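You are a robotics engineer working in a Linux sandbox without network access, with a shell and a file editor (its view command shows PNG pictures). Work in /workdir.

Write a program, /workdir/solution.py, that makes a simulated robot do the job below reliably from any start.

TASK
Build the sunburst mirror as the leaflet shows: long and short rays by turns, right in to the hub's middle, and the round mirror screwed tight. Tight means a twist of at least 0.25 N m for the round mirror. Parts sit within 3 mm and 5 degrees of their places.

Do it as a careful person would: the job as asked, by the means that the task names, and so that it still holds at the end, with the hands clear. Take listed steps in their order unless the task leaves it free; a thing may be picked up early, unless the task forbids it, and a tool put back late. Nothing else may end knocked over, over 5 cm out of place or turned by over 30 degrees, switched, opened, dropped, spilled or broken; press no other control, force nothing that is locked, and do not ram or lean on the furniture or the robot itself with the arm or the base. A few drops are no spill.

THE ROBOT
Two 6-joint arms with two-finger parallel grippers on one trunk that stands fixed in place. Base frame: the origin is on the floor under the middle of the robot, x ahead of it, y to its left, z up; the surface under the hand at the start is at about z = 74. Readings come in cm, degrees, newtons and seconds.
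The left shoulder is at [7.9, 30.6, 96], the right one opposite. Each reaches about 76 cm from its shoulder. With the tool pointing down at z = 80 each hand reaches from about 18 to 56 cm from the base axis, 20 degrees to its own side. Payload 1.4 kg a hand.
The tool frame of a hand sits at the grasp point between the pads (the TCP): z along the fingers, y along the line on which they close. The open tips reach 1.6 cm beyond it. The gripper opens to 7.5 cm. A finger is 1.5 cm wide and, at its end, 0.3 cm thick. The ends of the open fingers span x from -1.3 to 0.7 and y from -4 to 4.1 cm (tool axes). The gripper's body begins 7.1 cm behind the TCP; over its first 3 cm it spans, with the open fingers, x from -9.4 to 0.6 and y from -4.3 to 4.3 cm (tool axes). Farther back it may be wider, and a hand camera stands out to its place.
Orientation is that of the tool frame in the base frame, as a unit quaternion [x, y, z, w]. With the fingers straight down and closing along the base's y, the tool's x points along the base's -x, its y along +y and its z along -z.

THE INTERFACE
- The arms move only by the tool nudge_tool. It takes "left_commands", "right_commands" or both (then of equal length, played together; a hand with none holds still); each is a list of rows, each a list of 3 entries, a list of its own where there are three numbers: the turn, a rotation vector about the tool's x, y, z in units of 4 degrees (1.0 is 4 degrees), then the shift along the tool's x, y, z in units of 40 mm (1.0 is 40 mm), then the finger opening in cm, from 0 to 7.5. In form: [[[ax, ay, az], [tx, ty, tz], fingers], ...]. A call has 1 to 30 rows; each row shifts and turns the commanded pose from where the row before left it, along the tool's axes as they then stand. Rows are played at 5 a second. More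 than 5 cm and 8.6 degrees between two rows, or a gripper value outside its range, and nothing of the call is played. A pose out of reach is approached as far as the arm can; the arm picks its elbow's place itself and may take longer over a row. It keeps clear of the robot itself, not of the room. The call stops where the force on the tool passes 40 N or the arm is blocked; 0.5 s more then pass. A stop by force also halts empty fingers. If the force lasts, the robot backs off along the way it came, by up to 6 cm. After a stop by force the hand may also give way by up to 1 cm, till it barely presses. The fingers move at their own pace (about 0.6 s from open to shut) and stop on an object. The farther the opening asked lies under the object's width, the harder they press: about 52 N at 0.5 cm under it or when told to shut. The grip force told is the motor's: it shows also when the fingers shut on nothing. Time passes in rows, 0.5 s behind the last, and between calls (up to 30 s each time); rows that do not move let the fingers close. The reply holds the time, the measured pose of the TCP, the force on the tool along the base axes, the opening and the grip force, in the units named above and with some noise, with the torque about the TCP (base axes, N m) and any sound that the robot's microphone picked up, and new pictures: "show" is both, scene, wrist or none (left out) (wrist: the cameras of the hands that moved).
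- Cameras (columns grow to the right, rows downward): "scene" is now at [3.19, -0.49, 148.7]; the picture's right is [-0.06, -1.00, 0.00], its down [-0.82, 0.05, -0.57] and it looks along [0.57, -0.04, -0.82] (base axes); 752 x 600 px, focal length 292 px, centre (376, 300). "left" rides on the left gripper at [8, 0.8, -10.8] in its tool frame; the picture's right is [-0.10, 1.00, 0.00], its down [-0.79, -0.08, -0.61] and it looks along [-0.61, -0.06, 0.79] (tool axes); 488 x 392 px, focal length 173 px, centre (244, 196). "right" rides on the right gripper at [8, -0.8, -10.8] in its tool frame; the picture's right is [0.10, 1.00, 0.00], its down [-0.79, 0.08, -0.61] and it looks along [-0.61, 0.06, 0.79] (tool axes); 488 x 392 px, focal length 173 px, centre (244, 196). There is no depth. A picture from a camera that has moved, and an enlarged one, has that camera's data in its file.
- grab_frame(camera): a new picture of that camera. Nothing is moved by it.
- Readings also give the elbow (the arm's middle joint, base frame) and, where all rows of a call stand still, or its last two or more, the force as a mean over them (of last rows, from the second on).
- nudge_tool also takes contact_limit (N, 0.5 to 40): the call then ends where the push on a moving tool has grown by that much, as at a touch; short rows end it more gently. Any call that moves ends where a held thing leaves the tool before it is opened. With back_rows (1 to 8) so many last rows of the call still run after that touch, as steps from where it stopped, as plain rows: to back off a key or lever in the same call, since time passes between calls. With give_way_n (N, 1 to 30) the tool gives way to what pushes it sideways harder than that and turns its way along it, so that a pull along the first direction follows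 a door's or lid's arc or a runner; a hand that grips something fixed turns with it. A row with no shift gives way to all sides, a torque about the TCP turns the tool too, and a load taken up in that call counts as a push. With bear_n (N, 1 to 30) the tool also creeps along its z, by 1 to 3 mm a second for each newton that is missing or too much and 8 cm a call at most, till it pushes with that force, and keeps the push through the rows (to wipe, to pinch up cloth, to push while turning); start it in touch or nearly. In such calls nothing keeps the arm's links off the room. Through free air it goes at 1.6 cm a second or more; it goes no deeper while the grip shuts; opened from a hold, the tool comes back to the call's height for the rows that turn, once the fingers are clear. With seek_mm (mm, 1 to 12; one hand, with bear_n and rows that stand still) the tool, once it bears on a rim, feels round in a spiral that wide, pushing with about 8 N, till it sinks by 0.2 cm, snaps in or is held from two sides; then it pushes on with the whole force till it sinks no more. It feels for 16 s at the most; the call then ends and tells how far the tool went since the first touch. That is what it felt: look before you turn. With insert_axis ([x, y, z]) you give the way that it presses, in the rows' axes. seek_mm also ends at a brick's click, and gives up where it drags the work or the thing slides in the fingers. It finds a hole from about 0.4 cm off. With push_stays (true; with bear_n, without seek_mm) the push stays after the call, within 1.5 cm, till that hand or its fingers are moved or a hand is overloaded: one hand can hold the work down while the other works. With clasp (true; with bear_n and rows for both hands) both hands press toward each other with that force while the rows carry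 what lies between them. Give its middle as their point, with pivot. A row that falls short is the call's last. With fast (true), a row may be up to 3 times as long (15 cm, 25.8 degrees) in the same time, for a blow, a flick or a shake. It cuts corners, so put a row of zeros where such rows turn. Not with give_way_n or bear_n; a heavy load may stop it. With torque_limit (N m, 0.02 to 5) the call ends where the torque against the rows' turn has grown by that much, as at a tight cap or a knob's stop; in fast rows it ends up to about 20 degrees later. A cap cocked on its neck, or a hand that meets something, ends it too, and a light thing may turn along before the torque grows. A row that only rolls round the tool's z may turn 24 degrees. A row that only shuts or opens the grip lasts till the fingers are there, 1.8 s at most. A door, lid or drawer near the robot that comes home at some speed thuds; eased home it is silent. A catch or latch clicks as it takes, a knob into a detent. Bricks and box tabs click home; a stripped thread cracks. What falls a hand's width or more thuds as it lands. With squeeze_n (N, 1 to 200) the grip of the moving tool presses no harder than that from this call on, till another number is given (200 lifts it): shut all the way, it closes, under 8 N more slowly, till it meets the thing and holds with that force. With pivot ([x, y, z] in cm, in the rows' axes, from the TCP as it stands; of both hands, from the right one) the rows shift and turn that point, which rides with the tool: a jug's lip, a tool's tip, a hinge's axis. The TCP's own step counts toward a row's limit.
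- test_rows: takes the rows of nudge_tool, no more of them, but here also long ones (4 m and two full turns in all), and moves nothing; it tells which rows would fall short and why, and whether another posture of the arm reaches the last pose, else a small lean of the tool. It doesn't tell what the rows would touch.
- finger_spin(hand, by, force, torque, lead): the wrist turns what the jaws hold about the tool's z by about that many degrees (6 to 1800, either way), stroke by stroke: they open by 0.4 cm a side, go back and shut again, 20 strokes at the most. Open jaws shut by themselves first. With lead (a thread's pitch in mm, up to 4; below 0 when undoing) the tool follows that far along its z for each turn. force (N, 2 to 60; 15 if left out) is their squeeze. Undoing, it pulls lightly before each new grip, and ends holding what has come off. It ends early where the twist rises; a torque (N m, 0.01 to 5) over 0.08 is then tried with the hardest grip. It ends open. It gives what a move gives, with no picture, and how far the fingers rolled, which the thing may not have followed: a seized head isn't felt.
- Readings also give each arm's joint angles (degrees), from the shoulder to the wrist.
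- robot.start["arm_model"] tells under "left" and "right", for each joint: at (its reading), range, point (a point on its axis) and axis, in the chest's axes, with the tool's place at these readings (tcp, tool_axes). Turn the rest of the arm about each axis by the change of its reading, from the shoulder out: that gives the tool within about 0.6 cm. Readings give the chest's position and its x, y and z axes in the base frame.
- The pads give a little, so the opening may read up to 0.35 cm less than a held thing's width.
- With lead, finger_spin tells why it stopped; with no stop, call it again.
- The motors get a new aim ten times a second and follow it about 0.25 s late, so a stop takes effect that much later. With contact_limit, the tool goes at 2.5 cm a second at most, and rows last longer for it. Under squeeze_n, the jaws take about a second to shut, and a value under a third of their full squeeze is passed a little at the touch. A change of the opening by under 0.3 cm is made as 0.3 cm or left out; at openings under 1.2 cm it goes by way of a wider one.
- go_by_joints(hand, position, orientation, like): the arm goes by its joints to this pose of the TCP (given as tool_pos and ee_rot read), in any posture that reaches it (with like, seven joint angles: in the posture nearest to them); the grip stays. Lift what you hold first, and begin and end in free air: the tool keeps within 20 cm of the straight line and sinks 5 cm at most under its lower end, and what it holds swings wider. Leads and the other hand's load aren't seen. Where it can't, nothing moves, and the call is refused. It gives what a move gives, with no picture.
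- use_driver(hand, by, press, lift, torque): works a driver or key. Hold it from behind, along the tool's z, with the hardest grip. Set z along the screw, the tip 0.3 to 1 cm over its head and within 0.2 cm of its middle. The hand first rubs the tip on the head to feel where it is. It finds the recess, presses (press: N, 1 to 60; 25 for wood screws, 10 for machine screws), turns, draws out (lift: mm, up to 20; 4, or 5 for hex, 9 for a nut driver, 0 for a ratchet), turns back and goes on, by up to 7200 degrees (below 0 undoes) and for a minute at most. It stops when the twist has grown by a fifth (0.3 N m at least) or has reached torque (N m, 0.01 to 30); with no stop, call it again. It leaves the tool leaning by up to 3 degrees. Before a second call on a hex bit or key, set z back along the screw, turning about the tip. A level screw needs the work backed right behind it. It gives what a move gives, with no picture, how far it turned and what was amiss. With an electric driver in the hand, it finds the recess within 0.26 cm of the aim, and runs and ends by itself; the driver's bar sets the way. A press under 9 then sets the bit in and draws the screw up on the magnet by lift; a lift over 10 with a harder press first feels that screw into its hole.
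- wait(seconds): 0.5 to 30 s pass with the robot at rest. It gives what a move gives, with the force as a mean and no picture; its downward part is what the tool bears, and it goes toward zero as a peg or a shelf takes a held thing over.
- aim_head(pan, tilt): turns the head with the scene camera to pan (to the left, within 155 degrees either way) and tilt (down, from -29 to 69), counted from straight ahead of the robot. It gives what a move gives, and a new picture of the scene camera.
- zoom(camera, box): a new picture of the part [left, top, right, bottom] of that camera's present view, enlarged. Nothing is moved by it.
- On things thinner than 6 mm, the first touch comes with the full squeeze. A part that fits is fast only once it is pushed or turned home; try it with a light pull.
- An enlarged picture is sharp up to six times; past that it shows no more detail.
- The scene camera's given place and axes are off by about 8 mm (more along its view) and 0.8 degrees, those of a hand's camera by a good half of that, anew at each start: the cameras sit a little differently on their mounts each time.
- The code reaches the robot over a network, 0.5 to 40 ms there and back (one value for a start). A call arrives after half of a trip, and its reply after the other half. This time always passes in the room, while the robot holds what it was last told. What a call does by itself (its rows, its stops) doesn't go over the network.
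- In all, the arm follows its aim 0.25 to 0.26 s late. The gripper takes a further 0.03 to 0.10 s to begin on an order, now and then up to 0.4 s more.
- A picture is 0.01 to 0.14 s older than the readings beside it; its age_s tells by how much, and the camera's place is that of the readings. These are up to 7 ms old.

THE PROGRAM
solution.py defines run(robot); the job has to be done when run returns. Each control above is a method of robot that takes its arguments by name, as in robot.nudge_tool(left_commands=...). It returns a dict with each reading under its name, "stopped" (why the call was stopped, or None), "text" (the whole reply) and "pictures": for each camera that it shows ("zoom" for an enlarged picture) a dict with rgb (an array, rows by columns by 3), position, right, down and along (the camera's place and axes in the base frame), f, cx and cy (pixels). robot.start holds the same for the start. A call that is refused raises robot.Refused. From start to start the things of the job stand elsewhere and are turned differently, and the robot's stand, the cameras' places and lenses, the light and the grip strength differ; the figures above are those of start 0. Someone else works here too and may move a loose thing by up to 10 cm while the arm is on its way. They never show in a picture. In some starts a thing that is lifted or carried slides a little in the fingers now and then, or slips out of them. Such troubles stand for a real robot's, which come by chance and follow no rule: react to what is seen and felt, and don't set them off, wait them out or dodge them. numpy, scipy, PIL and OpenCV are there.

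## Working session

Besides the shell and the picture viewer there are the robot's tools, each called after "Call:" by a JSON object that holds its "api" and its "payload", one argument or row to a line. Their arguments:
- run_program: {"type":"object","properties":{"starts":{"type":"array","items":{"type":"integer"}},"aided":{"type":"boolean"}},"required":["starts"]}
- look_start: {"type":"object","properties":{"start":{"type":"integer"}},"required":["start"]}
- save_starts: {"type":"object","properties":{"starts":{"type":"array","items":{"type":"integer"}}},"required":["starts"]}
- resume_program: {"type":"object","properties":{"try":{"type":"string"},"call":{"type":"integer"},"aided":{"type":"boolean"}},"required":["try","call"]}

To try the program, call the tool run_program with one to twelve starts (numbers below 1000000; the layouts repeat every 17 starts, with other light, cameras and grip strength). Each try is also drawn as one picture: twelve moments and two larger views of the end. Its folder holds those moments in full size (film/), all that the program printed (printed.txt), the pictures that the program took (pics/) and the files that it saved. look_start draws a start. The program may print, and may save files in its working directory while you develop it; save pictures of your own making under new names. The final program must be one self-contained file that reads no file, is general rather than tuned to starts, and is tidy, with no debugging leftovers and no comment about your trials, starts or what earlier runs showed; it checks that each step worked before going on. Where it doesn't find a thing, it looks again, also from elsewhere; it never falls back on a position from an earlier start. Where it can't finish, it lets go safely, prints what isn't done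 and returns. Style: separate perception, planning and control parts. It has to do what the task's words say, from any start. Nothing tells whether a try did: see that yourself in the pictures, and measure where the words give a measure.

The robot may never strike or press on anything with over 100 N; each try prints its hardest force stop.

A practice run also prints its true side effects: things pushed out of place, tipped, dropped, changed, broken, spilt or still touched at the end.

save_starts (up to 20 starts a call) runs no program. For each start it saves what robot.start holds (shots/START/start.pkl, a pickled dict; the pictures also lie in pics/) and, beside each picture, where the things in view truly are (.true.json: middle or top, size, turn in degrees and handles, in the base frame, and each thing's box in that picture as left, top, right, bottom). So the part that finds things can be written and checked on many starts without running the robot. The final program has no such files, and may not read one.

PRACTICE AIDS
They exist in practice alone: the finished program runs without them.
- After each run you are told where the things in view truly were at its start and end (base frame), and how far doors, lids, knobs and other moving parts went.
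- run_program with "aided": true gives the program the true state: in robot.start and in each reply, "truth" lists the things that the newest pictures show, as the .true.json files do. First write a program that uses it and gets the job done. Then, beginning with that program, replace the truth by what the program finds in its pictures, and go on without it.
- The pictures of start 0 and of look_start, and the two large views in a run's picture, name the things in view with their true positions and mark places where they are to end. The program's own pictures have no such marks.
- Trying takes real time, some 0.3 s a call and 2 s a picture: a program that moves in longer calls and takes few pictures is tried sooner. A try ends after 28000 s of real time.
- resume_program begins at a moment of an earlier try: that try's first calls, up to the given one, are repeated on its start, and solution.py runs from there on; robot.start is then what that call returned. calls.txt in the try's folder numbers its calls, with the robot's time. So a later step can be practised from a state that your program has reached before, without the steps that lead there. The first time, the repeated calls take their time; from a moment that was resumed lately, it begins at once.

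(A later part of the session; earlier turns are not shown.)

```bash
cd /workdir/dev; cat p6_work.py
```

```text
# ---------------------------------------------------------------------------
# Control: the steps of the job
# ---------------------------------------------------------------------------

SLOT_DEPTH = TOOTH_TOP - SLOT_FLOOR
ENTRY = SLOT_DEPTH - 0.1
WIDEST_GAP = 0.15
SNUG, TIGHT = 0.2, 0.55


class Step:
    def __init__(self, hands):
        self.hands, self.bench, self.planner = hands, hands.bench, hands.planner


class HubStep(Step):
    """Draws the hub by its stud to where the rays have room."""

    def run(self):
        hub, plan = self.bench.hub, self.planner.drag()
        if plan is None:
            raise Blocked("the hub's stud is out of reach")
        side, first, last = plan
        arm = self.hands.take_arm(side)
        arm.opening = 3.0
        self.hands.travel(arm, shift(z=3.5) @ first)
        fit = locate_hub(arm.look(outline_points(hub, 1.5)), hub.pose, self.bench.filled)
        error = place_of(fit.pose) - place_of(hub.pose)
        note("drag", side, tilt_of(first), error, fit.support, fit.count)  #dbg
        if fit.support < 0.55 or norm(error) > 1.8:
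            raise Lost("the hub isn't where it was seen")
        first, last = shift(*error) @ first, shift(z=error[2]) @ last
        arm.glide(first, 1.0)
        arm.settle(first @ shift(*STUD_GRIP), shift(*STUD_GRIP))
        arm.grip(0.0)
        if not 0.35 < arm.width < 1.1:
            raise Lost("the fingers missed the hub's stud")
        lead = np.zeros(3)
        for _ in range(4):
            arm.glide(shift(*lead) @ last, 1.0, STUD_GRIP)
            short = (carry(last, STUD_GRIP) - carry(arm.pose, STUD_GRIP)) * [1, 1, 0]
            note("  short", arm.width, short)  #dbg
            if not 0.3 < norm(short) < 3.0:
                break
            lead += short
        self.hands.release(arm, 2.2)
        hub.pose = shift(*self.planner.spot) @ turn(z=yaw_of(hub.pose))


class CheckStep(Step):
    """Looks closely at the rays in their slots, and pushes in those that stand off the hub's middle."""

    def run(self):
        for _ in range(4):
            gaps = self.measure(list(self.bench.filled))
            wide = [slot for slot, gap in gaps.items() if gap > WIDEST_GAP]
            note("GAPS", np.array([gaps[slot] for slot in sorted(gaps)]), wide); report()  #dbg
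            for slot in wide:
                self.push_in(slot, gaps[slot])
            if not wide:
                return

    def sight(self, arm, slots, blind=False):
        """A picture of the hub with the rays in these slots, and the hub's pose in it."""
        bench = self.bench
        rays = [Part(bench.filled[slot], bench.hub.pose @ slot_pose(slot)) for slot in slots]
        view = arm.look(np.concatenate([outline_points(part, 0.8) for part in [bench.hub] + rays]))
        fit = (follow_hub if blind else locate_hub)(view, bench.hub.pose, bench.filled, shadows_of(bench.stacked))
        note("   check", twist(inverse(bench.hub.pose) @ fit.pose), fit.support, fit.count)  #dbg
        if fit.support < 0.55 or fit.count < 25:
            raise Lost("the hub isn't where it was")
        bench.move_hub(on_table(fit.pose))
        return view, fit.pose

    def measure(self, slots):
        """The gaps of the rays in these slots, seen from as many sides as that takes."""
        bench, gaps = self.bench, {}
        arm = self.hands.active
        for roll in (arm.joints[5], -100.0, 100.0, 50.0, 0.0, -50.0):
            wanted = [slot for slot in slots if gaps.get(slot) is None]
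            if not wanted:
                break
            self.hands.face(arm, np.mean([place_of(bench.hub.pose @ slot_pose(slot)) for slot in wanted], 0), roll)
            view, seat = self.sight(arm, wanted)
            gaps.update({slot: gap_in_slot(view, seat, slot, bench.filled[slot], bench.stacked) for slot in wanted})
        if None in gaps.values():
            bench.filled = {slot: kind for slot, kind in bench.filled.items() if gaps.get(slot, 0.0) is not None}
            raise Lost("a ray isn't in its slot")
        return gaps

    def push_in(self, slot, gap):
        choice = self.planner.push_hold(slot)
        if choice is None:
            return
        side, hold = choice
        arm, place = self.hands.take_arm(side), slot_pose(slot) @ shift(gap)
        arm.opening, local = 2.4, inverse(hold) @ shift(4.5)
        self.hands.travel(arm, self.bench.hub.pose @ place @ hold @ shift(z=-3.0))
        pose = self.sight(arm, [slot], hold[0, 0] > 0)[1] @ place @ hold
        arm.glide(pose, 0.8)
        arm.settle(pose @ local, local, [0.15, 0.04, 0.15, 1.5, 1.5, 0.8])
        arm.grip(0.0)
        before = arm.pose  #dbg
        if arm.width > GRIP_WIDTHS["long"][0]:
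            arm.settle(arm.pose @ local @ shift(-gap - 0.04), local, [0.04, 0.06, 0.1, 1.5, 1.5, 0.8], 5)
        note("  PUSH", slot, gap, side, hold[0, 0] > 0, arm.width, twist(inverse(before @ local) @ arm.pose @ local))  #dbg
        self.hands.release(arm, 1.1)


class RayStep(Step):
    """Puts the rays of one kind into their slots."""

    def run(self, kind):
        for _ in range(2 * SLOTS):
            rays = self.bench.loose_of(kind)
            if not rays:
                return
            choice = self.planner.next_ray(kind)
            if choice is None:
                self.hands.move_aside(rays)
                continue
            ray, grasp, slot = choice
            note("SLOT", slot, kind, bearing(carry(self.bench.hub.pose @ slot_pose(slot), [1, 0, 0]) - place_of(self.bench.hub.pose)))  #dbg
            arm = self.hands.pick(ray, grasp)
            if arm.width > SQUARE_GRIP:
                self.hands.lay_down(arm)
                continue
            self.planner.tried.append((grasp.style, slot))
            self.insert(arm, slot)
            CheckStep(self.hands).measure([slot])
            report()  #dbg

    def sight(self, arm, seat, slot, held, blind):
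        """Finds the held ray and the hub in one picture, and gives the hub's pose."""
        load = self.hands.load
        self.hands.check_load(arm)
        near = carry(seat @ turn(z=slot * SLOT_STEP), ring(7.5 if blind else 6.0, 1.0, 8) + [1.5, 0.0, 0.0])
        view = arm.look(np.concatenate([near, outline_points(Part(load.kind, arm.pose @ held), 0.8)]))
        ray = locate_held_ray(view, load.kind, arm.pose, held)
        hub = (follow_hub if blind else locate_hub)(view, seat, self.bench.filled, shadow_of(load.model, ray.pose))
        note("   held", twist(inverse(held) @ inverse(arm.pose) @ ray.pose), ray.support, ray.count, "hub", twist(inverse(seat) @ hub.pose), hub.support, hub.count)  #dbg
        if hub.support < (0.65 if blind else 0.55) or hub.count < 15 or ray.support < 0.5:
            raise Lost("the hub or the held ray isn't seen")
        load.pose = inverse(arm.pose) @ ray.pose
        return hub.pose

    def insert(self, arm, slot):
        """Lines the ray up over its slot, lowers it short of the middle, then pushes it in."""
        load, hub = self.hands.load, self.bench.hub
        held, seat, blind = load.pose, hub.pose, load.pose[0, 0] > 0

        def goal(gap, rise):
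            return seat @ slot_pose(slot) @ shift(gap, 0.0, rise) @ inverse(load.pose)

        if blind:
            self.hands.face(arm, place_of(seat), arm.solve(goal(0.0, 0.0))[5])
        else:
            self.hands.travel(arm, goal(0.45, SLOT_DEPTH + 1.5))
        seat = self.sight(arm, seat, slot, held, False)
        held, hub.pose = load.pose, on_table(seat)
        if blind:
            self.hands.travel(arm, goal(0.45, SLOT_DEPTH + 1.5))
        for _ in range(12):
            place, end = seat @ slot_pose(slot), carry(load.pose, [1.2, 0.0, 0.0])
            off = twist(inverse(place) @ arm.pose @ load.pose)
            if off[2] < SLOT_DEPTH - 0.35:
                note("     in", off)  #dbg
                if abs(off[1] + 1.3 * sind(off[5])) > 0.22:
                    raise Blocked("a ray has come down beside its slot")
                break
            if not arm.reaches(goal(0.5, ENTRY), -1.0) or abs(load.pose[2, 1] * load.pose[2, 2]) > 0.2:
                raise Blocked("a ray has slid too far in the fingers")
            slant = arm.arc(end) @ place[:3, :3]
            slant /= slant[2]
            entry = off[:3] - slant * (off[2] - ENTRY)
            note("     off", off, entry)  #dbg
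            if off[2] < ENTRY + 0.6 and abs(entry[1] + 1.3 * sind(off[5])) < 0.08 and abs(off[5]) < 1.5 and 0.25 < entry[0] < 0.8:
                arm.dip(off[2] - 0.22, end)
            else:
                pose = shift(*place[:3, :3] @ slant * 0.3) @ goal(0.5, ENTRY)
                if off[2] > ENTRY + 0.9:
                    arm.glide(shift(z=0.1) @ pose, 0.8)
                arm.settle(pose @ load.pose @ shift(1.2), load.pose @ shift(1.2), [0.15, 0.04, 0.12, 1.2, 1.0, 0.7])
            seat = self.sight(arm, seat, slot, held, blind)
        else:
            raise Blocked("a ray won't go into its slot")
        for beyond in (0.3, 0.45):
            arm.glide(goal(-beyond, 0.1), 0.3)
            off = twist(inverse(seat @ slot_pose(slot)) @ arm.pose @ load.pose)
            if off[0] < 0.22:
                break
        note("     end", off)  #dbg
        self.bench.filled[slot] = load.kind
        self.hands.release(arm, 1.1)


class DiscStep(Step):
    """What the plate and the mirror share: both go over the stud."""

    def take(self, kind):
        CheckStep(self.hands).run()
        part = self.bench.loose_of(kind)[0]
        grasps = self.planner.disc_grasps(part, self.bench.hub.pose @ shift(z=STUD_TOP))
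        if not grasps:
            self.hands.rake(part)
        return self.hands.pick(part, grasps[0])

    def sight(self, arm, seat, held, blind):
        """Finds the held part and the hub in one picture, and gives the hub's pose."""
        load = self.hands.load
        self.hands.check_load(arm)
        view = arm.look(np.concatenate([carry(seat, ring(11.0, 1.8, 12)), outline_points(Part(load.kind, arm.pose @ held), 0.8)]))
        disc = locate_held_disc(view, load.model, arm.pose, held)
        covers = [Part(load.kind, disc.pose)] + [Part("plate", seat @ shift(z=PLATE_SEAT))] * len(self.bench.stacked)
        hub = (follow_hub if blind else locate_hub)(view, seat, self.bench.filled, shadows_of(covers))
        note("   held", twist(inverse(held) @ inverse(arm.pose) @ disc.pose), disc.support, disc.count, "hub", twist(inverse(seat) @ hub.pose), hub.support, hub.count)  #dbg
        if hub.support < 0.5 or hub.count < 15 or disc.support < 0.5:
            raise Lost(f"the hub or the held {NAMES[load.kind]} isn't seen")
        load.pose = inverse(arm.pose) @ disc.pose
        return hub.pose

    def goal(self, seat, yaw, height):
        """The tool's pose that has the held part at this height over the hub."""
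        return seat @ shift(z=height) @ turn(z=yaw - yaw_of(seat)) @ inverse(self.hands.load.pose)

    def thread(self, arm, yaw):
        """Lines the held part up over the stud and lowers it till the stud is in its hole."""
        load, seat = self.hands.load, self.bench.hub.pose
        self.hands.travel(arm, self.goal(seat, yaw, STUD_TOP + 1.5))
        seat = self.sight(arm, seat, load.pose, False)
        held = load.pose
        for _ in range(12):
            end = place_of(load.pose)
            off = carry(inverse(seat) @ arm.pose, end) - [0.0, 0.0, STUD_TOP]
            slant = arm.arc(end) @ seat[:3, :3]
            slant /= slant[2]
            entry = off - slant * (off[2] + 0.1)
            note("     off", off, entry, tilt_of(inverse(seat) @ arm.pose @ load.pose))  #dbg
            if off[2] < -0.25:
                return seat
            if not arm.reaches(self.goal(seat, yaw, STUD_TOP), -1.0):
                raise Blocked(f"the {NAMES[load.kind]} has slid too far in the fingers")
            if off[2] < 0.5 and norm(entry[:2]) < 0.1:
                arm.dip(off[2] + 0.5, end)
            else:
                pose = shift(*seat[:3, :3] @ slant * 0.35) @ self.goal(seat, yaw, STUD_TOP - 0.1)
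                if off[2] > 0.9:
                    arm.glide(shift(z=0.1) @ pose, 0.8)
                arm.settle(pose @ load.pose, load.pose, [0.05, 0.05, 0.12, 1.0, 1.0, 3.0])
            seat = self.sight(arm, seat, held, True)
        raise Blocked(f"the {NAMES[load.kind]} won't go over the stud")


class PlateStep(DiscStep):
    """Lays the plate over the stud onto the rays."""

    def run(self):
        arm = self.take("plate")
        top = shift(*carry(self.bench.hub.pose, [0.0, 0.0, STUD_TOP]))
        yaw = self.planner.best_yaw(arm.side, top, inverse(self.hands.load.pose), hand_points(arm.width))[1]
        seat = self.thread(arm, yaw)
        arm.glide(self.goal(seat, yaw, PLATE_SEAT + 0.05), 0.3)
        self.bench.stacked = [Part("plate", on_table(seat) @ shift(z=PLATE_SEAT))]
        self.hands.release(arm, 1.5)


class MirrorStep(DiscStep):
    """Sets the mirror on the stud and screws it down, pressing so that the hub stays put."""

    def run(self):
        arm = self.take("mirror") if self.bench.lacking("mirror") else self.hands.take_arm("left")
        if self.hands.load:
            self.set_on(arm)
        hold, first, last = self.plan_stroke(arm, [mirror_hold(lean) for lean in MIRROR_LEANS])
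        if arm.opening < 7.0 or flat_distance(place_of(arm.pose), place_of(self.bench.hub.pose)) > 3.0:
            arm.opening = 7.4
            self.hands.travel(arm, shift(z=3.0) @ self.axis(first) @ hold)
            self.sight_stack(arm)
            arm.glide(self.axis(first) @ hold, 1.0)
        for _ in range(40):
            self.sight_stack(arm)
            self.clasp(arm, hold, first)
            yaw, torque = self.screw(arm, hold, first, last)
            arm.grip(7.4, squeeze_n=200.0)
            if torque > SNUG and self.sight_stack(arm) > MIRROR_SEAT + 0.25:
                self.unscrew(arm, hold, yaw, first)
            elif torque >= TIGHT or torque > TIGHT - 0.15 and yaw < first - 150.0:
                self.bench.tight = True
                return arm.glide(arm.pose @ shift(z=-3.0), 1.5)
            else:
                arm.roam(self.circle(arm, hold, yaw, first))
        raise Blocked("the mirror doesn't get tight")

    def plan_stroke(self, arm, holds):
        stroke = self.planner.stroke(arm.side, carry(self.bench.hub.pose, [0.0, 0.0, STUD_TOP]), holds)
        if stroke is None:
            raise Blocked("the hand can't turn over the hub")
        return stroke

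    def axis(self, yaw):
        return self.bench.stacked[-1].pose @ turn(z=yaw)

    def set_on(self, arm):
        """Sets the held mirror on the stud, gives it a first turn and lets go."""
        _, first, last = self.plan_stroke(arm, [inverse(self.hands.load.pose)])
        seat = self.thread(arm, first)
        hold, self.hands.load = inverse(self.hands.load.pose), None
        self.bench.stacked.append(Part("mirror", shift(*place_of(seat)[:2], (arm.pose @ inverse(hold))[2, 3])))
        arm.follow(self.circle(arm, hold, first, last), 4.0)
        arm.grip(7.4)
        arm.roam(self.circle(arm, hold, last, first))

    def sight_stack(self, arm):
        """Finds the mirror and the hub, and gives how high the mirror stands on the hub."""
        hub, mirror = self.bench.hub, self.bench.stacked[-1]
        view = arm.look(carry(mirror.pose, ring(11.0, 0.0, 12)))
        disc = locate_disc(view, mirror)
        guess = shift(*place_of(disc.pose)[:2], TABLE) @ turn(z=yaw_of(hub.pose))
        covers = [Part("mirror", disc.pose), Part("plate", guess @ shift(z=PLATE_SEAT))]
        seat = locate_turned_hub(view, guess, self.bench.filled, shadows_of(covers))
        off = twist(inverse(seat.pose) @ disc.pose)
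        note("   see", off[:5], disc.support, "hub", twist(seat.pose), seat.support)  #dbg
        if disc.support < 0.55 or seat.support < 0.55 or norm(off[:2]) > 0.45:
            raise Lost("the mirror isn't on the stud")
        self.bench.move_hub(on_table(seat.pose))
        mirror.pose = shift(*place_of(disc.pose))
        return off[2]

    def circle(self, arm, hold, start, end):
        """The joints on the hand's way round the mirror's axis."""
        shares = eased(math.ceil(abs(end - start) / 7.5) + 1)
        return [arm.solve(self.axis(start + share * (end - start)) @ hold) for share in shares]

    def clasp(self, arm, hold, yaw):
        arm.settle(self.axis(yaw), inverse(hold), [0.09, 0.09, 0.15, 1.5, 1.5, 3.0], 5)
        before = twist(inverse(self.axis(yaw) @ hold) @ arm.pose)  #dbg
        arm.grip(0.0, squeeze_n=40.0)
        note("  clasp", before, arm.width)  #dbg
        if arm.width < GRIP_WIDTHS["mirror"][0]:
            raise Lost("the fingers missed the mirror")

    def screw(self, arm, hold, yaw, last):
        """Turns the clasped mirror on to the last yaw or till it is tight; gives the yaw and the torque reached."""
        torque = 0.0
        trace = []  #dbg
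        while yaw > last + 1.0 and torque < TIGHT:
            step, press = (5.0, 16.0) if torque > SNUG else (16.0, 8.0)
            start, yaw = yaw, max(yaw - step, last)
            arm.follow(self.circle(arm, hold, start, yaw), press)
            torque = abs(arm.torque)
            trace.append(arm.torque)  #dbg
        note("  stroke", np.array(trace), self.hands.link.reply[arm.side + "_force"], twist(inverse(self.axis(yaw) @ hold) @ arm.pose))  #dbg
        return yaw, torque

    def unscrew(self, arm, hold, yaw, first):
        """Frees a mirror that jams before it is down."""
        self.clasp(arm, hold, yaw)
        arm.follow(self.circle(arm, hold, yaw, first), 4.0)
        arm.grip(7.4, squeeze_n=200.0)
```

```bash
cd /workdir/dev; cat p3c_plan.py
```

```text
# ---------------------------------------------------------------------------
# Planning: room on the table, grasps and the order of the work
# ---------------------------------------------------------------------------

LEANS = (0.0, 8.0, 15.0, 21.0, 26.0, 31.0, -10.0, -20.0)
FAR_LEANS = LEANS + (38.0, 45.0, -30.0, -40.0)
MIRROR_LEANS = (15.0, 22.0, 29.0)
SUN_RADIUS = BOSS_RADIUS + RAY_LENGTH["long"]
STUD_GRIP = np.array([0.1, 0.0, FINGER_END - 1.0])
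RAKE_TIP = np.array([0.4, 0.0, FINGER_END])
GRIP_ALONG = {"long": (4.8, 4.8), "short": (4.3, 4.7)}
DISC_GRIPS = {"plate": (3.2, 1.05), "mirror": (7.4, 5.7)}
HAND_BALLS = np.array([[x, y * sense, z, radius] for sense in (1, -1) for x, y, z, radius in (
    (0.2, 4.0, -1.0, 1.9), (-0.2, 5.4, -5.6, 2.2), (-7.6, 3.8, -6.4, 3.8), (8.4, 0.0, -12.5, 2.6), (-4.3, 0.0, -17.0, 4.4))])
NEVER = 1000.0


def hand_points(opening):
    """Points on the fingers, the palm and the camera, in the tool's frame."""
    finger = np.concatenate([low + share * (high - low) for low, high in zip(FINGER, FINGER[1:])
                             for share in (0.0, 0.25, 0.5, 0.75)])
    finger = finger + [0.0, opening / 2 + 0.05, 0.0]
    palm = [[x, y, -7.1] for x in np.linspace(-9.4, 0.6, 6) for y in np.linspace(-4.5, 4.5, 5)]
    rails = [[x, y, z] for x in (-9.0, -4.5, 0.0) for y in (-6.0, 6.0) for z in (-9.5, -16.0)]
    camera = [[x, y, z] for x, z in ((6.4, -9.4), (8.1, -10.7), (9.8, -12.0), (8.0, -15.0)) for y in (-3.0, 0.0, 3.0)]
    return np.concatenate([finger, finger * [1, -1, 1], palm, rails, camera])


def hand_sweep(opening, width):
    """Points that the hand passes as it comes in with this opening and shuts to this width."""
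    return np.concatenate([hand_points(width)] + [hand_points(opening) - [0.0, 0.0, back] for back in (0.0, 1.2, 2.4)])


def trunk_gap(side, joints):
    """How far the hand stays from the platform and the posts that the arms stand on."""
    x, y, z = carry(tool_pose(side, joints), HAND_BALLS[:, :3]).T
    platform = np.linalg.norm(np.maximum([x - 15.0, np.abs(y) - 43.0, np.abs(z - 82.65) - 2.95], 0.0), axis=0)
    post = np.linalg.norm(np.maximum([np.hypot(x - 6.0, np.abs(y) - 30.0) - 3.9, z - 101.7], 0.0), axis=0)
    return float((np.minimum(platform, post) - HAND_BALLS[:, 3]).min())


def ray_hold(kind, reverse, lean, depth=0.5):
    """The tool's pose in the frame of a held ray. Unless reversed, the camera faces the blunt end."""
    return (shift(GRIP_ALONG[kind][reverse], 0.0, -depth) @ turn(z=180.0 * reverse) @ DOWN
            @ turn(y=-lean) @ shift(*-PINCH))


def plate_hold(sense, lean):
    """The tool's pose in the frame of the plate, with one finger inside its rim."""
    return shift(6.1, 0.0, 0.6) @ turn(z=90.0 * sense) @ DOWN @ turn(y=-lean) @ shift(*-PINCH + [0.5, 0.0, 0.0])


def mirror_hold(lean):
    """The tool's pose in the frame of the mirror. A lean keeps the wrist still while the hand turns."""
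    return shift(z=0.92) @ DOWN @ turn(y=-lean) @ shift(-0.12, 0.0, -1.05)


def posture(side, point, local, pitch, tilt, roll):
    """The tool's pose with these wrist angles that brings its local point to the given point."""
    swing = bearing(point - arm_root(side))
    for _ in range(6):
        axes = turn(z=swing) @ turn(y=pitch - 90.0) @ turn(z=tilt) @ turn(x=roll) @ HAND
        axes[:3, 3] = 0.0
        pose = shift(*point) @ axes @ inverse(shift(*local))
        swing = bearing(place_of(pose @ HAND_BACK) - arm_root(side))
    return pose


def raised(joints, rise, farthest=60.0):
    """The joints with the wrist so much higher, and drawn in as far as that takes."""
    polar = to_polar(joints)
    polar[1:3] = min(polar[1], farthest), polar[2] + rise
    while rise > 0 and polar[1] > 20.0 and from_polar(polar)[2] < JOINT_LOW[2]:
        polar[1] -= 0.25
    return from_polar(polar)


class Grasp:
    """A way to take a part: the arm, its style of hold, the tool's pose in the part's frame."""

    def __init__(self, side, style, hold, cost, opening, sway=0.0, yaw=0.0):
        self.side, self.style, self.hold, self.cost, self.opening = side, style, hold, cost, opening
        self.sway, self.yaw = sway, yaw

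    def pose(self, part):
        rest = upright(part.pose) if part.kind in RAYS else part.pose
        return rest @ turn(z=self.yaw) @ turn(x=self.sway) @ self.hold


class Planner:
    """Chooses grasps, places and ways that the arms can reach and that leave the hands room."""

    def __init__(self, calibration, bench):
        self.calibration, self.bench = calibration, bench
        self.spot = None
        self.tried = []

    def relief(self, without=(), margin=0.0):
        return Relief(self.bench.ground, [p for p in self.bench.parts() if p not in without], margin)

    def strain(self, side, pose):
        """A cost for how near the pose brings the arm to its joints' limits or to the trunk."""
        joints = self.calibration.joints(side, pose)
        room = joint_room(joints)
        gap = trunk_gap(side, joints) if room >= 2.0 and place_of(pose)[0] < 42.0 else 4.0
        return NEVER if room < 2.0 or gap < 1.2 else 0.2 * max(0.0, 12.0 - room) + max(0.0, 4.0 - gap) ** 2

    def route(self, side, start, goal, body, without=()):
        """The lowest way between two postures on which the body's points stay well clear."""
        relief = self.relief(without, 1.5)
        lowest = [carry(self.calibration.tool(side, joints), body)[:, 2].min() for joints in (start, goal)]
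        least = min(2.0, trunk_gap(side, start), trunk_gap(side, goal)) - 0.1
        for farthest in (60.0, 45.0, 35.0):
            for level in np.arange(min(lowest), max(*lowest, TABLE + 16.0) + 1.0):
                ends = [raised(joints, max(0.0, level - low), farthest) for joints, low in zip((start, goal), lowest)]
                middle = swing_path(side, *ends, 3.3)
                if all(relief.clearance(carry(self.calibration.tool(side, j), body)) > 1.5 and trunk_gap(side, j) > least
                       for j in middle):
                    return swing_path(side, start, ends[0], 2.2) + middle + swing_path(side, ends[1], goal, 2.2)
        return None

    def viewpoint(self, side, target, body, roll, distance=19.0, tilt=0.0, steepest=180.0):
        """The most upright pose from which the hand's camera sees the target beyond the fingers."""
        local = place_of(self.calibration.mount(side)) + distance * unit([-0.15, 0.0, 1.0])
        relief = self.relief(margin=1.0)
        for pitch in np.arange(steepest, 115.0, -5.0):
            pose = posture(side, target, local, pitch, tilt, roll)
            if self.strain(side, pose) < NEVER and relief.clearance(carry(pose, body)) > 1.5:
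                return pose
        return None

    def in_zone(self, points, spot, margin=0.0):
        """Whether any point lies where the rays will be or on the hub's way to this spot."""
        way = np.linspace(place_of(self.bench.hub.pose), spot, 10)
        gaps = np.linalg.norm(points[:, None, :2] - way[:, :2], axis=2) - margin
        return gaps[:, -1].min() < SUN_RADIUS + 0.6 or gaps.min() < (SUN_RADIUS if self.bench.filled else HUB_RADIUS) + 0.6

    def in_the_way(self, spot):
        return [part for part in self.bench.loose if self.in_zone(carry(part.pose, part.model.hull), spot)]

    def choose_spot(self):
        """Sets where the hub is to lie, with room for the rays and near both arms; True if it must move."""
        bench, here = self.bench, place_of(self.bench.hub.pose)
        edge, things = (cv2.distanceTransform(cells.astype(np.uint8), cv2.DIST_L2, 0) * CELL
                        for cells in (bench.table | (bench.ground > TABLE), bench.ground <= TABLE))
        room = np.minimum(edge - SUN_RADIUS + BALL, things - SUN_RADIUS)

        def far(place):
            return max(45.0, *(flat_distance(place, arm_root(side)) for side in SIDES))

        def cost(place):
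            crowded = 6.0 * max(0.0, 1.5 - lookup(room, place)) + 0.7 * len(self.in_the_way(place))
            return far(place) + crowded + 0.05 * flat_distance(place, here)

        places = [np.array([x, y, TABLE]) for x in np.arange(37.0, 56.0, 0.5) for y in np.arange(-14.0, 14.0, 0.5)]
        enough = min(1.5, max(lookup(room, place) for place in places)) - 0.5
        best = min((place for place in places if lookup(room, place) >= enough), key=cost)
        if bench.filled:
            stays = far(here) < 56.0 and (lookup(room, here) > -0.3 or not bench.lacking("long"))
        else:
            stays = far(here) < max(far(best), 48.0) + 1.2 and lookup(room, here) > enough - 0.4 and here[0] > 36.0
        note("spot", here, lookup(room, here), far(here), best, lookup(room, best), far(best), stays)  #dbg
        self.spot = here if stays else best
        return not stays

    def drag(self):
        """The arm and the first and last pose of its tool that draw the hub by its stud to the spot."""
        hub, relief, hand, best = self.bench.hub, self.relief([self.bench.hub], 0.5), hand_points(3.0), (NEVER, None)
        move = shift(*(self.spot - place_of(hub.pose)) * [1, 1, 0])
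        for side, roll, pitch in itertools.product(SIDES, range(-100, 101, 10), range(180, 125, -5)):
            first = posture(side, carry(hub.pose, [0.0, 0.0, STUD_TOP]), STUD_GRIP, pitch, 0.0, roll)
            cost = (180 - pitch) * (1.0 + abs(sind(roll))) / 5.0
            for pose in (first, move @ first, shift(z=3.5) @ first) if cost < best[0] else ():
                cost += self.strain(side, pose) + NEVER * (relief.clearance(carry(pose, hand)) < 0.0)
            best = min(best, (cost, (side, first, move @ first)), key=lambda option: option[0])
        return best[1]

    @staticmethod
    def styles(part, leans=LEANS):
        near = [side for side in SIDES if flat_distance(place_of(part.pose), arm_root(side)) < 80.0]
        return list(itertools.product(near, (False, True), leans))

    def crowding(self, without):
        """A measure of how much a hand that comes in along its fingers and shuts would touch."""
        cores, plain, roomy = (self.relief(without, margin) for margin in (-0.5, 0.0, 0.5))

        def measure(tool, sweep):
            points = carry(tool, sweep)
            if cores.clearance(points) < -0.3 or roomy.clearance(points[sweep[:, 2] < -4.0]) < 0.0:
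                return NEVER
            return 0.8 * plain.overlap(points) + 0.15 * roomy.overlap(points)

        return measure

    def ray_grasps(self, ray, styles, most_sway):
        """The best grasp in each style that can take the ray where it lies."""
        pose, grasps = upright(ray.pose), []
        if self.relief([ray], -0.25).clearance(ray.core) < -1.0:
            return grasps
        crowding, sweeps = self.crowding([ray]), {opening: hand_sweep(opening, 1.2) for opening in (3.6, 2.6, 2.1)}
        sways = [0.0] + [s * a for a in np.arange(7.0, most_sway + 0.1, 7.0) for s in (1, -1)]
        for style in styles:
            side, reverse, lean = style
            best = Grasp(side, None, None, NEVER, None)
            again = sum(1.0 + 2.0 * (other[:2] == style[:2]) + 2.0 * (other == style) for other in ray.tried)
            for sway, depth in itertools.product(sways, (0.5, 0.2, -0.1)):
                skew = abs(wrap(roll_of(ray.pose) - sway, 90.0))
                cost = again + 1.5 * reverse + (lean / 18.0) ** 2 + (sway / 10.0) ** 2 + 8.0 * (0.5 - depth) ** 2 + max(0.0, skew - 27.0)
                if cost < best.cost:
                    hold = ray_hold(ray.kind, reverse, lean, depth)
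                    tool = pose @ turn(x=sway) @ hold
                    cost += self.strain(side, tool)
                    for opening, sweep in sweeps.items():
                        total = cost + (3.6 - opening) ** 2
                        total += crowding(tool, sweep) if total < best.cost else 0.0
                        if total < best.cost:
                            best = Grasp(side, style, hold, total, opening, sway)
            if best.cost < NEVER:
                grasps.append(best)
        return grasps

    def grasp_again(self, part, grasp):
        """The grasp of the same style that suits the part's new pose; None if there is none."""
        if part.kind not in RAYS:
            return grasp
        return next(iter(self.ray_grasps(part, [grasp.style], max(21.0, abs(grasp.sway) + 7.0))), None)

    def easiest_grasp(self, parts):
        """The part and the grasp that are best for just moving one of these parts; None if none can be taken."""
        options = [(part, grasp) for part in parts for grasp in (
            self.ray_grasps(part, self.styles(part, FAR_LEANS), 28.0) if part.kind in RAYS else self.disc_grasps(part))]
        return min(options, key=lambda option: option[1].cost, default=None)

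    def rake(self, part):
        """The arm and the first and last pose of its shut fingers that draw a far part nearer; None if there are none."""
        middle, hull = carry(part.pose, part.model.balance) - [0.0, 0.0, 0.3], carry(part.pose, part.model.hull)
        side = min(SIDES, key=lambda side: flat_distance(middle, arm_root(side)))
        inward, hand = unit((arm_root(side) - middle) * [1, 1, 0]), hand_points(0.0)
        whole, around = self.relief(margin=0.25), self.relief([part], 0.5)
        inland = widened(self.bench.table, -3.0)

        def barred(way):
            moved = hull + (way + 1.0) * inward
            return around.clearance(moved) < -0.4 or not lookup(inland, moved).all()

        def steepest(way, roll, relief):
            for pitch in range(175, 115, -5):
                pose = posture(side, middle + way * inward, RAKE_TIP, pitch, 0.0, roll)
                if all(self.strain(side, shift(z=rise) @ pose) < NEVER for rise in (0.0, 3.0)):
                    return pose if relief.clearance(carry(pose, hand)) > 0.0 else None
            return None

        room = next(filter(barred, np.arange(0.0, 9.0, 0.5)), 9.0)
        for roll in (90.0, -90.0, 70.0, -70.0, 45.0, -45.0, 20.0, -20.0, 0.0) if room > 2.5 else ():
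            first = next((pose for pose in (steepest(-way, roll, whole) for way in np.arange(2.0, 6.0, 0.5)) if pose is not None), None)
            way = [steepest(share * (room - 1.5), roll, around) for share in (0.0, 0.3, 0.6, 1.0)]
            if all(pose is not None for pose in [first] + way):
                return side, first, way[-1]
        return None

    def slot_costs(self, kind, slots, styles, without):
        """For each style and slot, how hard it is to put a ray in."""
        relief, hand, costs = self.relief(without), hand_points(2.4), {}
        around = self.relief([self.bench.hub, *without], 0.5)
        for slot in slots:
            pose = self.bench.hub.pose @ slot_pose(slot)
            free = around.clearance(carry(pose @ shift(0.3, 0.0, 0.3), RAYS[kind].hull[8:])) > 0.0
            for style in styles:
                tool = pose @ shift(0.4, 0.0, 0.2) @ ray_hold(kind, *style[1:])
                cost = self.strain(style[0], shift(z=1.5) @ tool) + 4.0 * self.tried.count((style, slot))
                clear = free and cost < NEVER and relief.clearance(carry(tool, hand)) > 0.0
                costs[style, slot] = cost if clear else NEVER
        return costs

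    def push_hold(self, slot):
        """The arm and the hold that suit a ray which lies in this slot; None if there are none."""
        pose, relief, hand, best = self.bench.hub.pose @ slot_pose(slot), self.relief(), hand_sweep(2.4, 2.4), (NEVER, None)
        for side, reverse, lean in itertools.product(SIDES, (False, True), LEANS):
            hold = ray_hold(self.bench.filled[slot], reverse, lean, 0.3)
            cost = self.strain(side, pose @ hold) + self.strain(side, pose @ hold @ shift(z=-3.0)) + 1.5 * reverse + (lean / 18.0) ** 2
            if cost < best[0] and relief.clearance(carry(pose @ hold, hand)) > 0.0:
                best = (cost, (side, hold))
        return best[1]

    def next_ray(self, kind, most_sway=21.0):
        """The ray to put in next, with its grasp and slot; None if none can go in as it lies."""
        rays = self.bench.loose_of(kind)
        grasps = [self.ray_grasps(ray, self.styles(ray), most_sway) for ray in rays]
        styles = {grasp.style for found in grasps for grasp in found}
        best = (math.inf, None)
        for slots in self.bench.slot_choices(kind) if styles else ():
            costs = self.slot_costs(kind, slots, styles, rays)
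            options = [[min(((g.cost + costs[g.style, slot], g) for g in found), key=lambda o: o[0], default=(NEVER, None))
                        for slot in slots] for found in grasps]
            table = np.array([[min(cost, NEVER) for cost, _ in row] for row in options])
            rows, columns = linear_sum_assignment(table)
            pairs = [(r, c) for r, c in zip(rows, columns) if table[r, c] < NEVER]
            for r, c in sorted(pairs, key=lambda pair: self.urgency(rays[pair[0]]) + table[pair]):
                grasp, total = options[r][c][1], table[rows, columns].sum()
                if total < best[0] and min(self.slot_costs(kind, [slots[c]], [grasp.style], [rays[r]]).values()) < NEVER:
                    best = (total, (rays[r], grasp, slots[c]))
        return best[1]

    def resting_place(self, side, load):
        """The poses of tool and part that lay the held part on free ground where it is easy to take again."""
        bench, relief, hand = self.bench, self.relief(margin=2.0), hand_points(7.4 if load.kind == "mirror" else 2.6)
        free = widened(bench.table, -2.0) & (relief.heights < np.minimum(grown(bench.floor, -1.5), MAT_TOP) + 0.1)
        held, again, rolls = load.pose, [inverse(load.pose)], (0.0,)
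        if load.kind in RAYS:
            held = held @ turn(x=90.0 * round(roll_of(DOWN @ held) / -90.0))
            again = [ray_hold(load.kind, *style) for style in ((False, 0.0), (False, 26.0), (True, 0.0))]
            rolls = (0.0, 15.0, -15.0)
        best = (NEVER, None)
        for reach, swing, yaw in itertools.product(range(22, 52, 3), range(-80, 81, 6), range(0, 360, 30)):
            place = arm_root(side) + reach * heading(swing)
            if not lookup(free, place):
                continue
            pose = shift(*place[:2], lookup(bench.floor, place)) @ turn(z=yaw)
            pose = lying(load.kind, place, yaw, bench.floor) if load.kind in RAYS else pose
            hull = carry(pose, load.model.hull)
            if lookup(free, hull).all() and not self.in_zone(hull, self.spot, 2.0):
                later = sum(min(self.strain(side, pose @ hold), 6.0) for hold in again) + abs(reach - 36.0) / 10.0
                later += flat_distance(place, self.spot) / 30.0
                for roll in rolls if later < best[0] else ():
                    tool = shift(z=0.3) @ pose @ turn(x=roll) @ inverse(held)
                    cost = later + self.strain(side, tool) + (roll / 15.0) ** 2 + (tilt_of(tool) / 25.0) ** 2
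                    if cost < best[0] and relief.clearance(carry(tool, hand)) > -0.15:
                        best = (cost, (tool, pose))
        return best[1]

    def best_yaw(self, side, pose, hold, sweep, without=()):
        """The cost and the yaw, about the axis of a round part at this pose, that suit the hold best."""
        relief, options = self.relief(without, 0.5), []
        for yaw in range(0, 360, 10):
            tool = pose @ turn(z=yaw) @ hold
            joints, points = self.calibration.joints(side, tool), carry(tool, sweep)
            cost = self.strain(side, tool) + self.strain(side, shift(z=2.0) @ tool) + to_polar(joints)[1] / 20.0 + abs(joints[5]) / 100.0
            options.append((cost + relief.overlap(points) + NEVER * (relief.clearance(points[sweep[:, 2] < -4.0]) < 0.0), yaw))
        return min(options)

    def disc_grasps(self, part, goal=None):
        """The grasps, best first, that can take the plate or the mirror and bring it to the goal."""
        opening, width = DISC_GRIPS[part.kind]
        sweep, grasps = hand_sweep(opening, width), []
        if part.kind == "plate":
            holds = {(sense, lean): plate_hold(sense, lean) for sense in (1, -1) for lean in (0.0, 12.0, 24.0)}
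        else:
            holds = {(1, lean): mirror_hold(lean) for lean in MIRROR_LEANS}
        for side, (style, hold) in itertools.product(SIDES, holds.items()):
            cost, yaw = self.best_yaw(side, part.pose, hold, sweep, [part])
            if cost < NEVER and goal is not None:
                cost += self.best_yaw(side, goal, hold, hand_points(width), [part])[0]
            cost += (style[1] / 10.0) ** 2 + 3.0 * part.tried.count((side, *style))
            grasps.append(Grasp(side, (side, *style), hold, cost, opening, yaw=yaw))
        return sorted((grasp for grasp in grasps if grasp.cost < NEVER), key=lambda grasp: grasp.cost)

    def stroke(self, side, centre, holds):
        """Which of the holds gives the mirror the widest turn, with its first and last yaw."""
        ahead, options = bearing(centre - arm_root(side)), []
        for hold, half in itertools.product(holds, range(95, 10, -5)):
            tools = [shift(*centre) @ turn(z=ahead + share * half) @ hold for share in (-1.0, -0.5, 0.0, 0.5, 1.0)]
            if min(joint_room(self.calibration.joints(side, tool)) for tool in tools) > 6.0:
                options.append((half - 2.0 * tilt_of(hold), hold, ahead + half, ahead - half))
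        return max(options, key=lambda option: option[0])[1:] if options else None

    def urgency(self, ray):
        """Lower for rays that lie near the hub or on top of others, which go first."""
        middle = carry(ray.pose, ray.model.ball / 2)
        return -20.0 * (flat_distance(middle, place_of(self.bench.hub.pose)) < 21.0) - 10.0 * (middle[2] > TABLE + 2.6)
```

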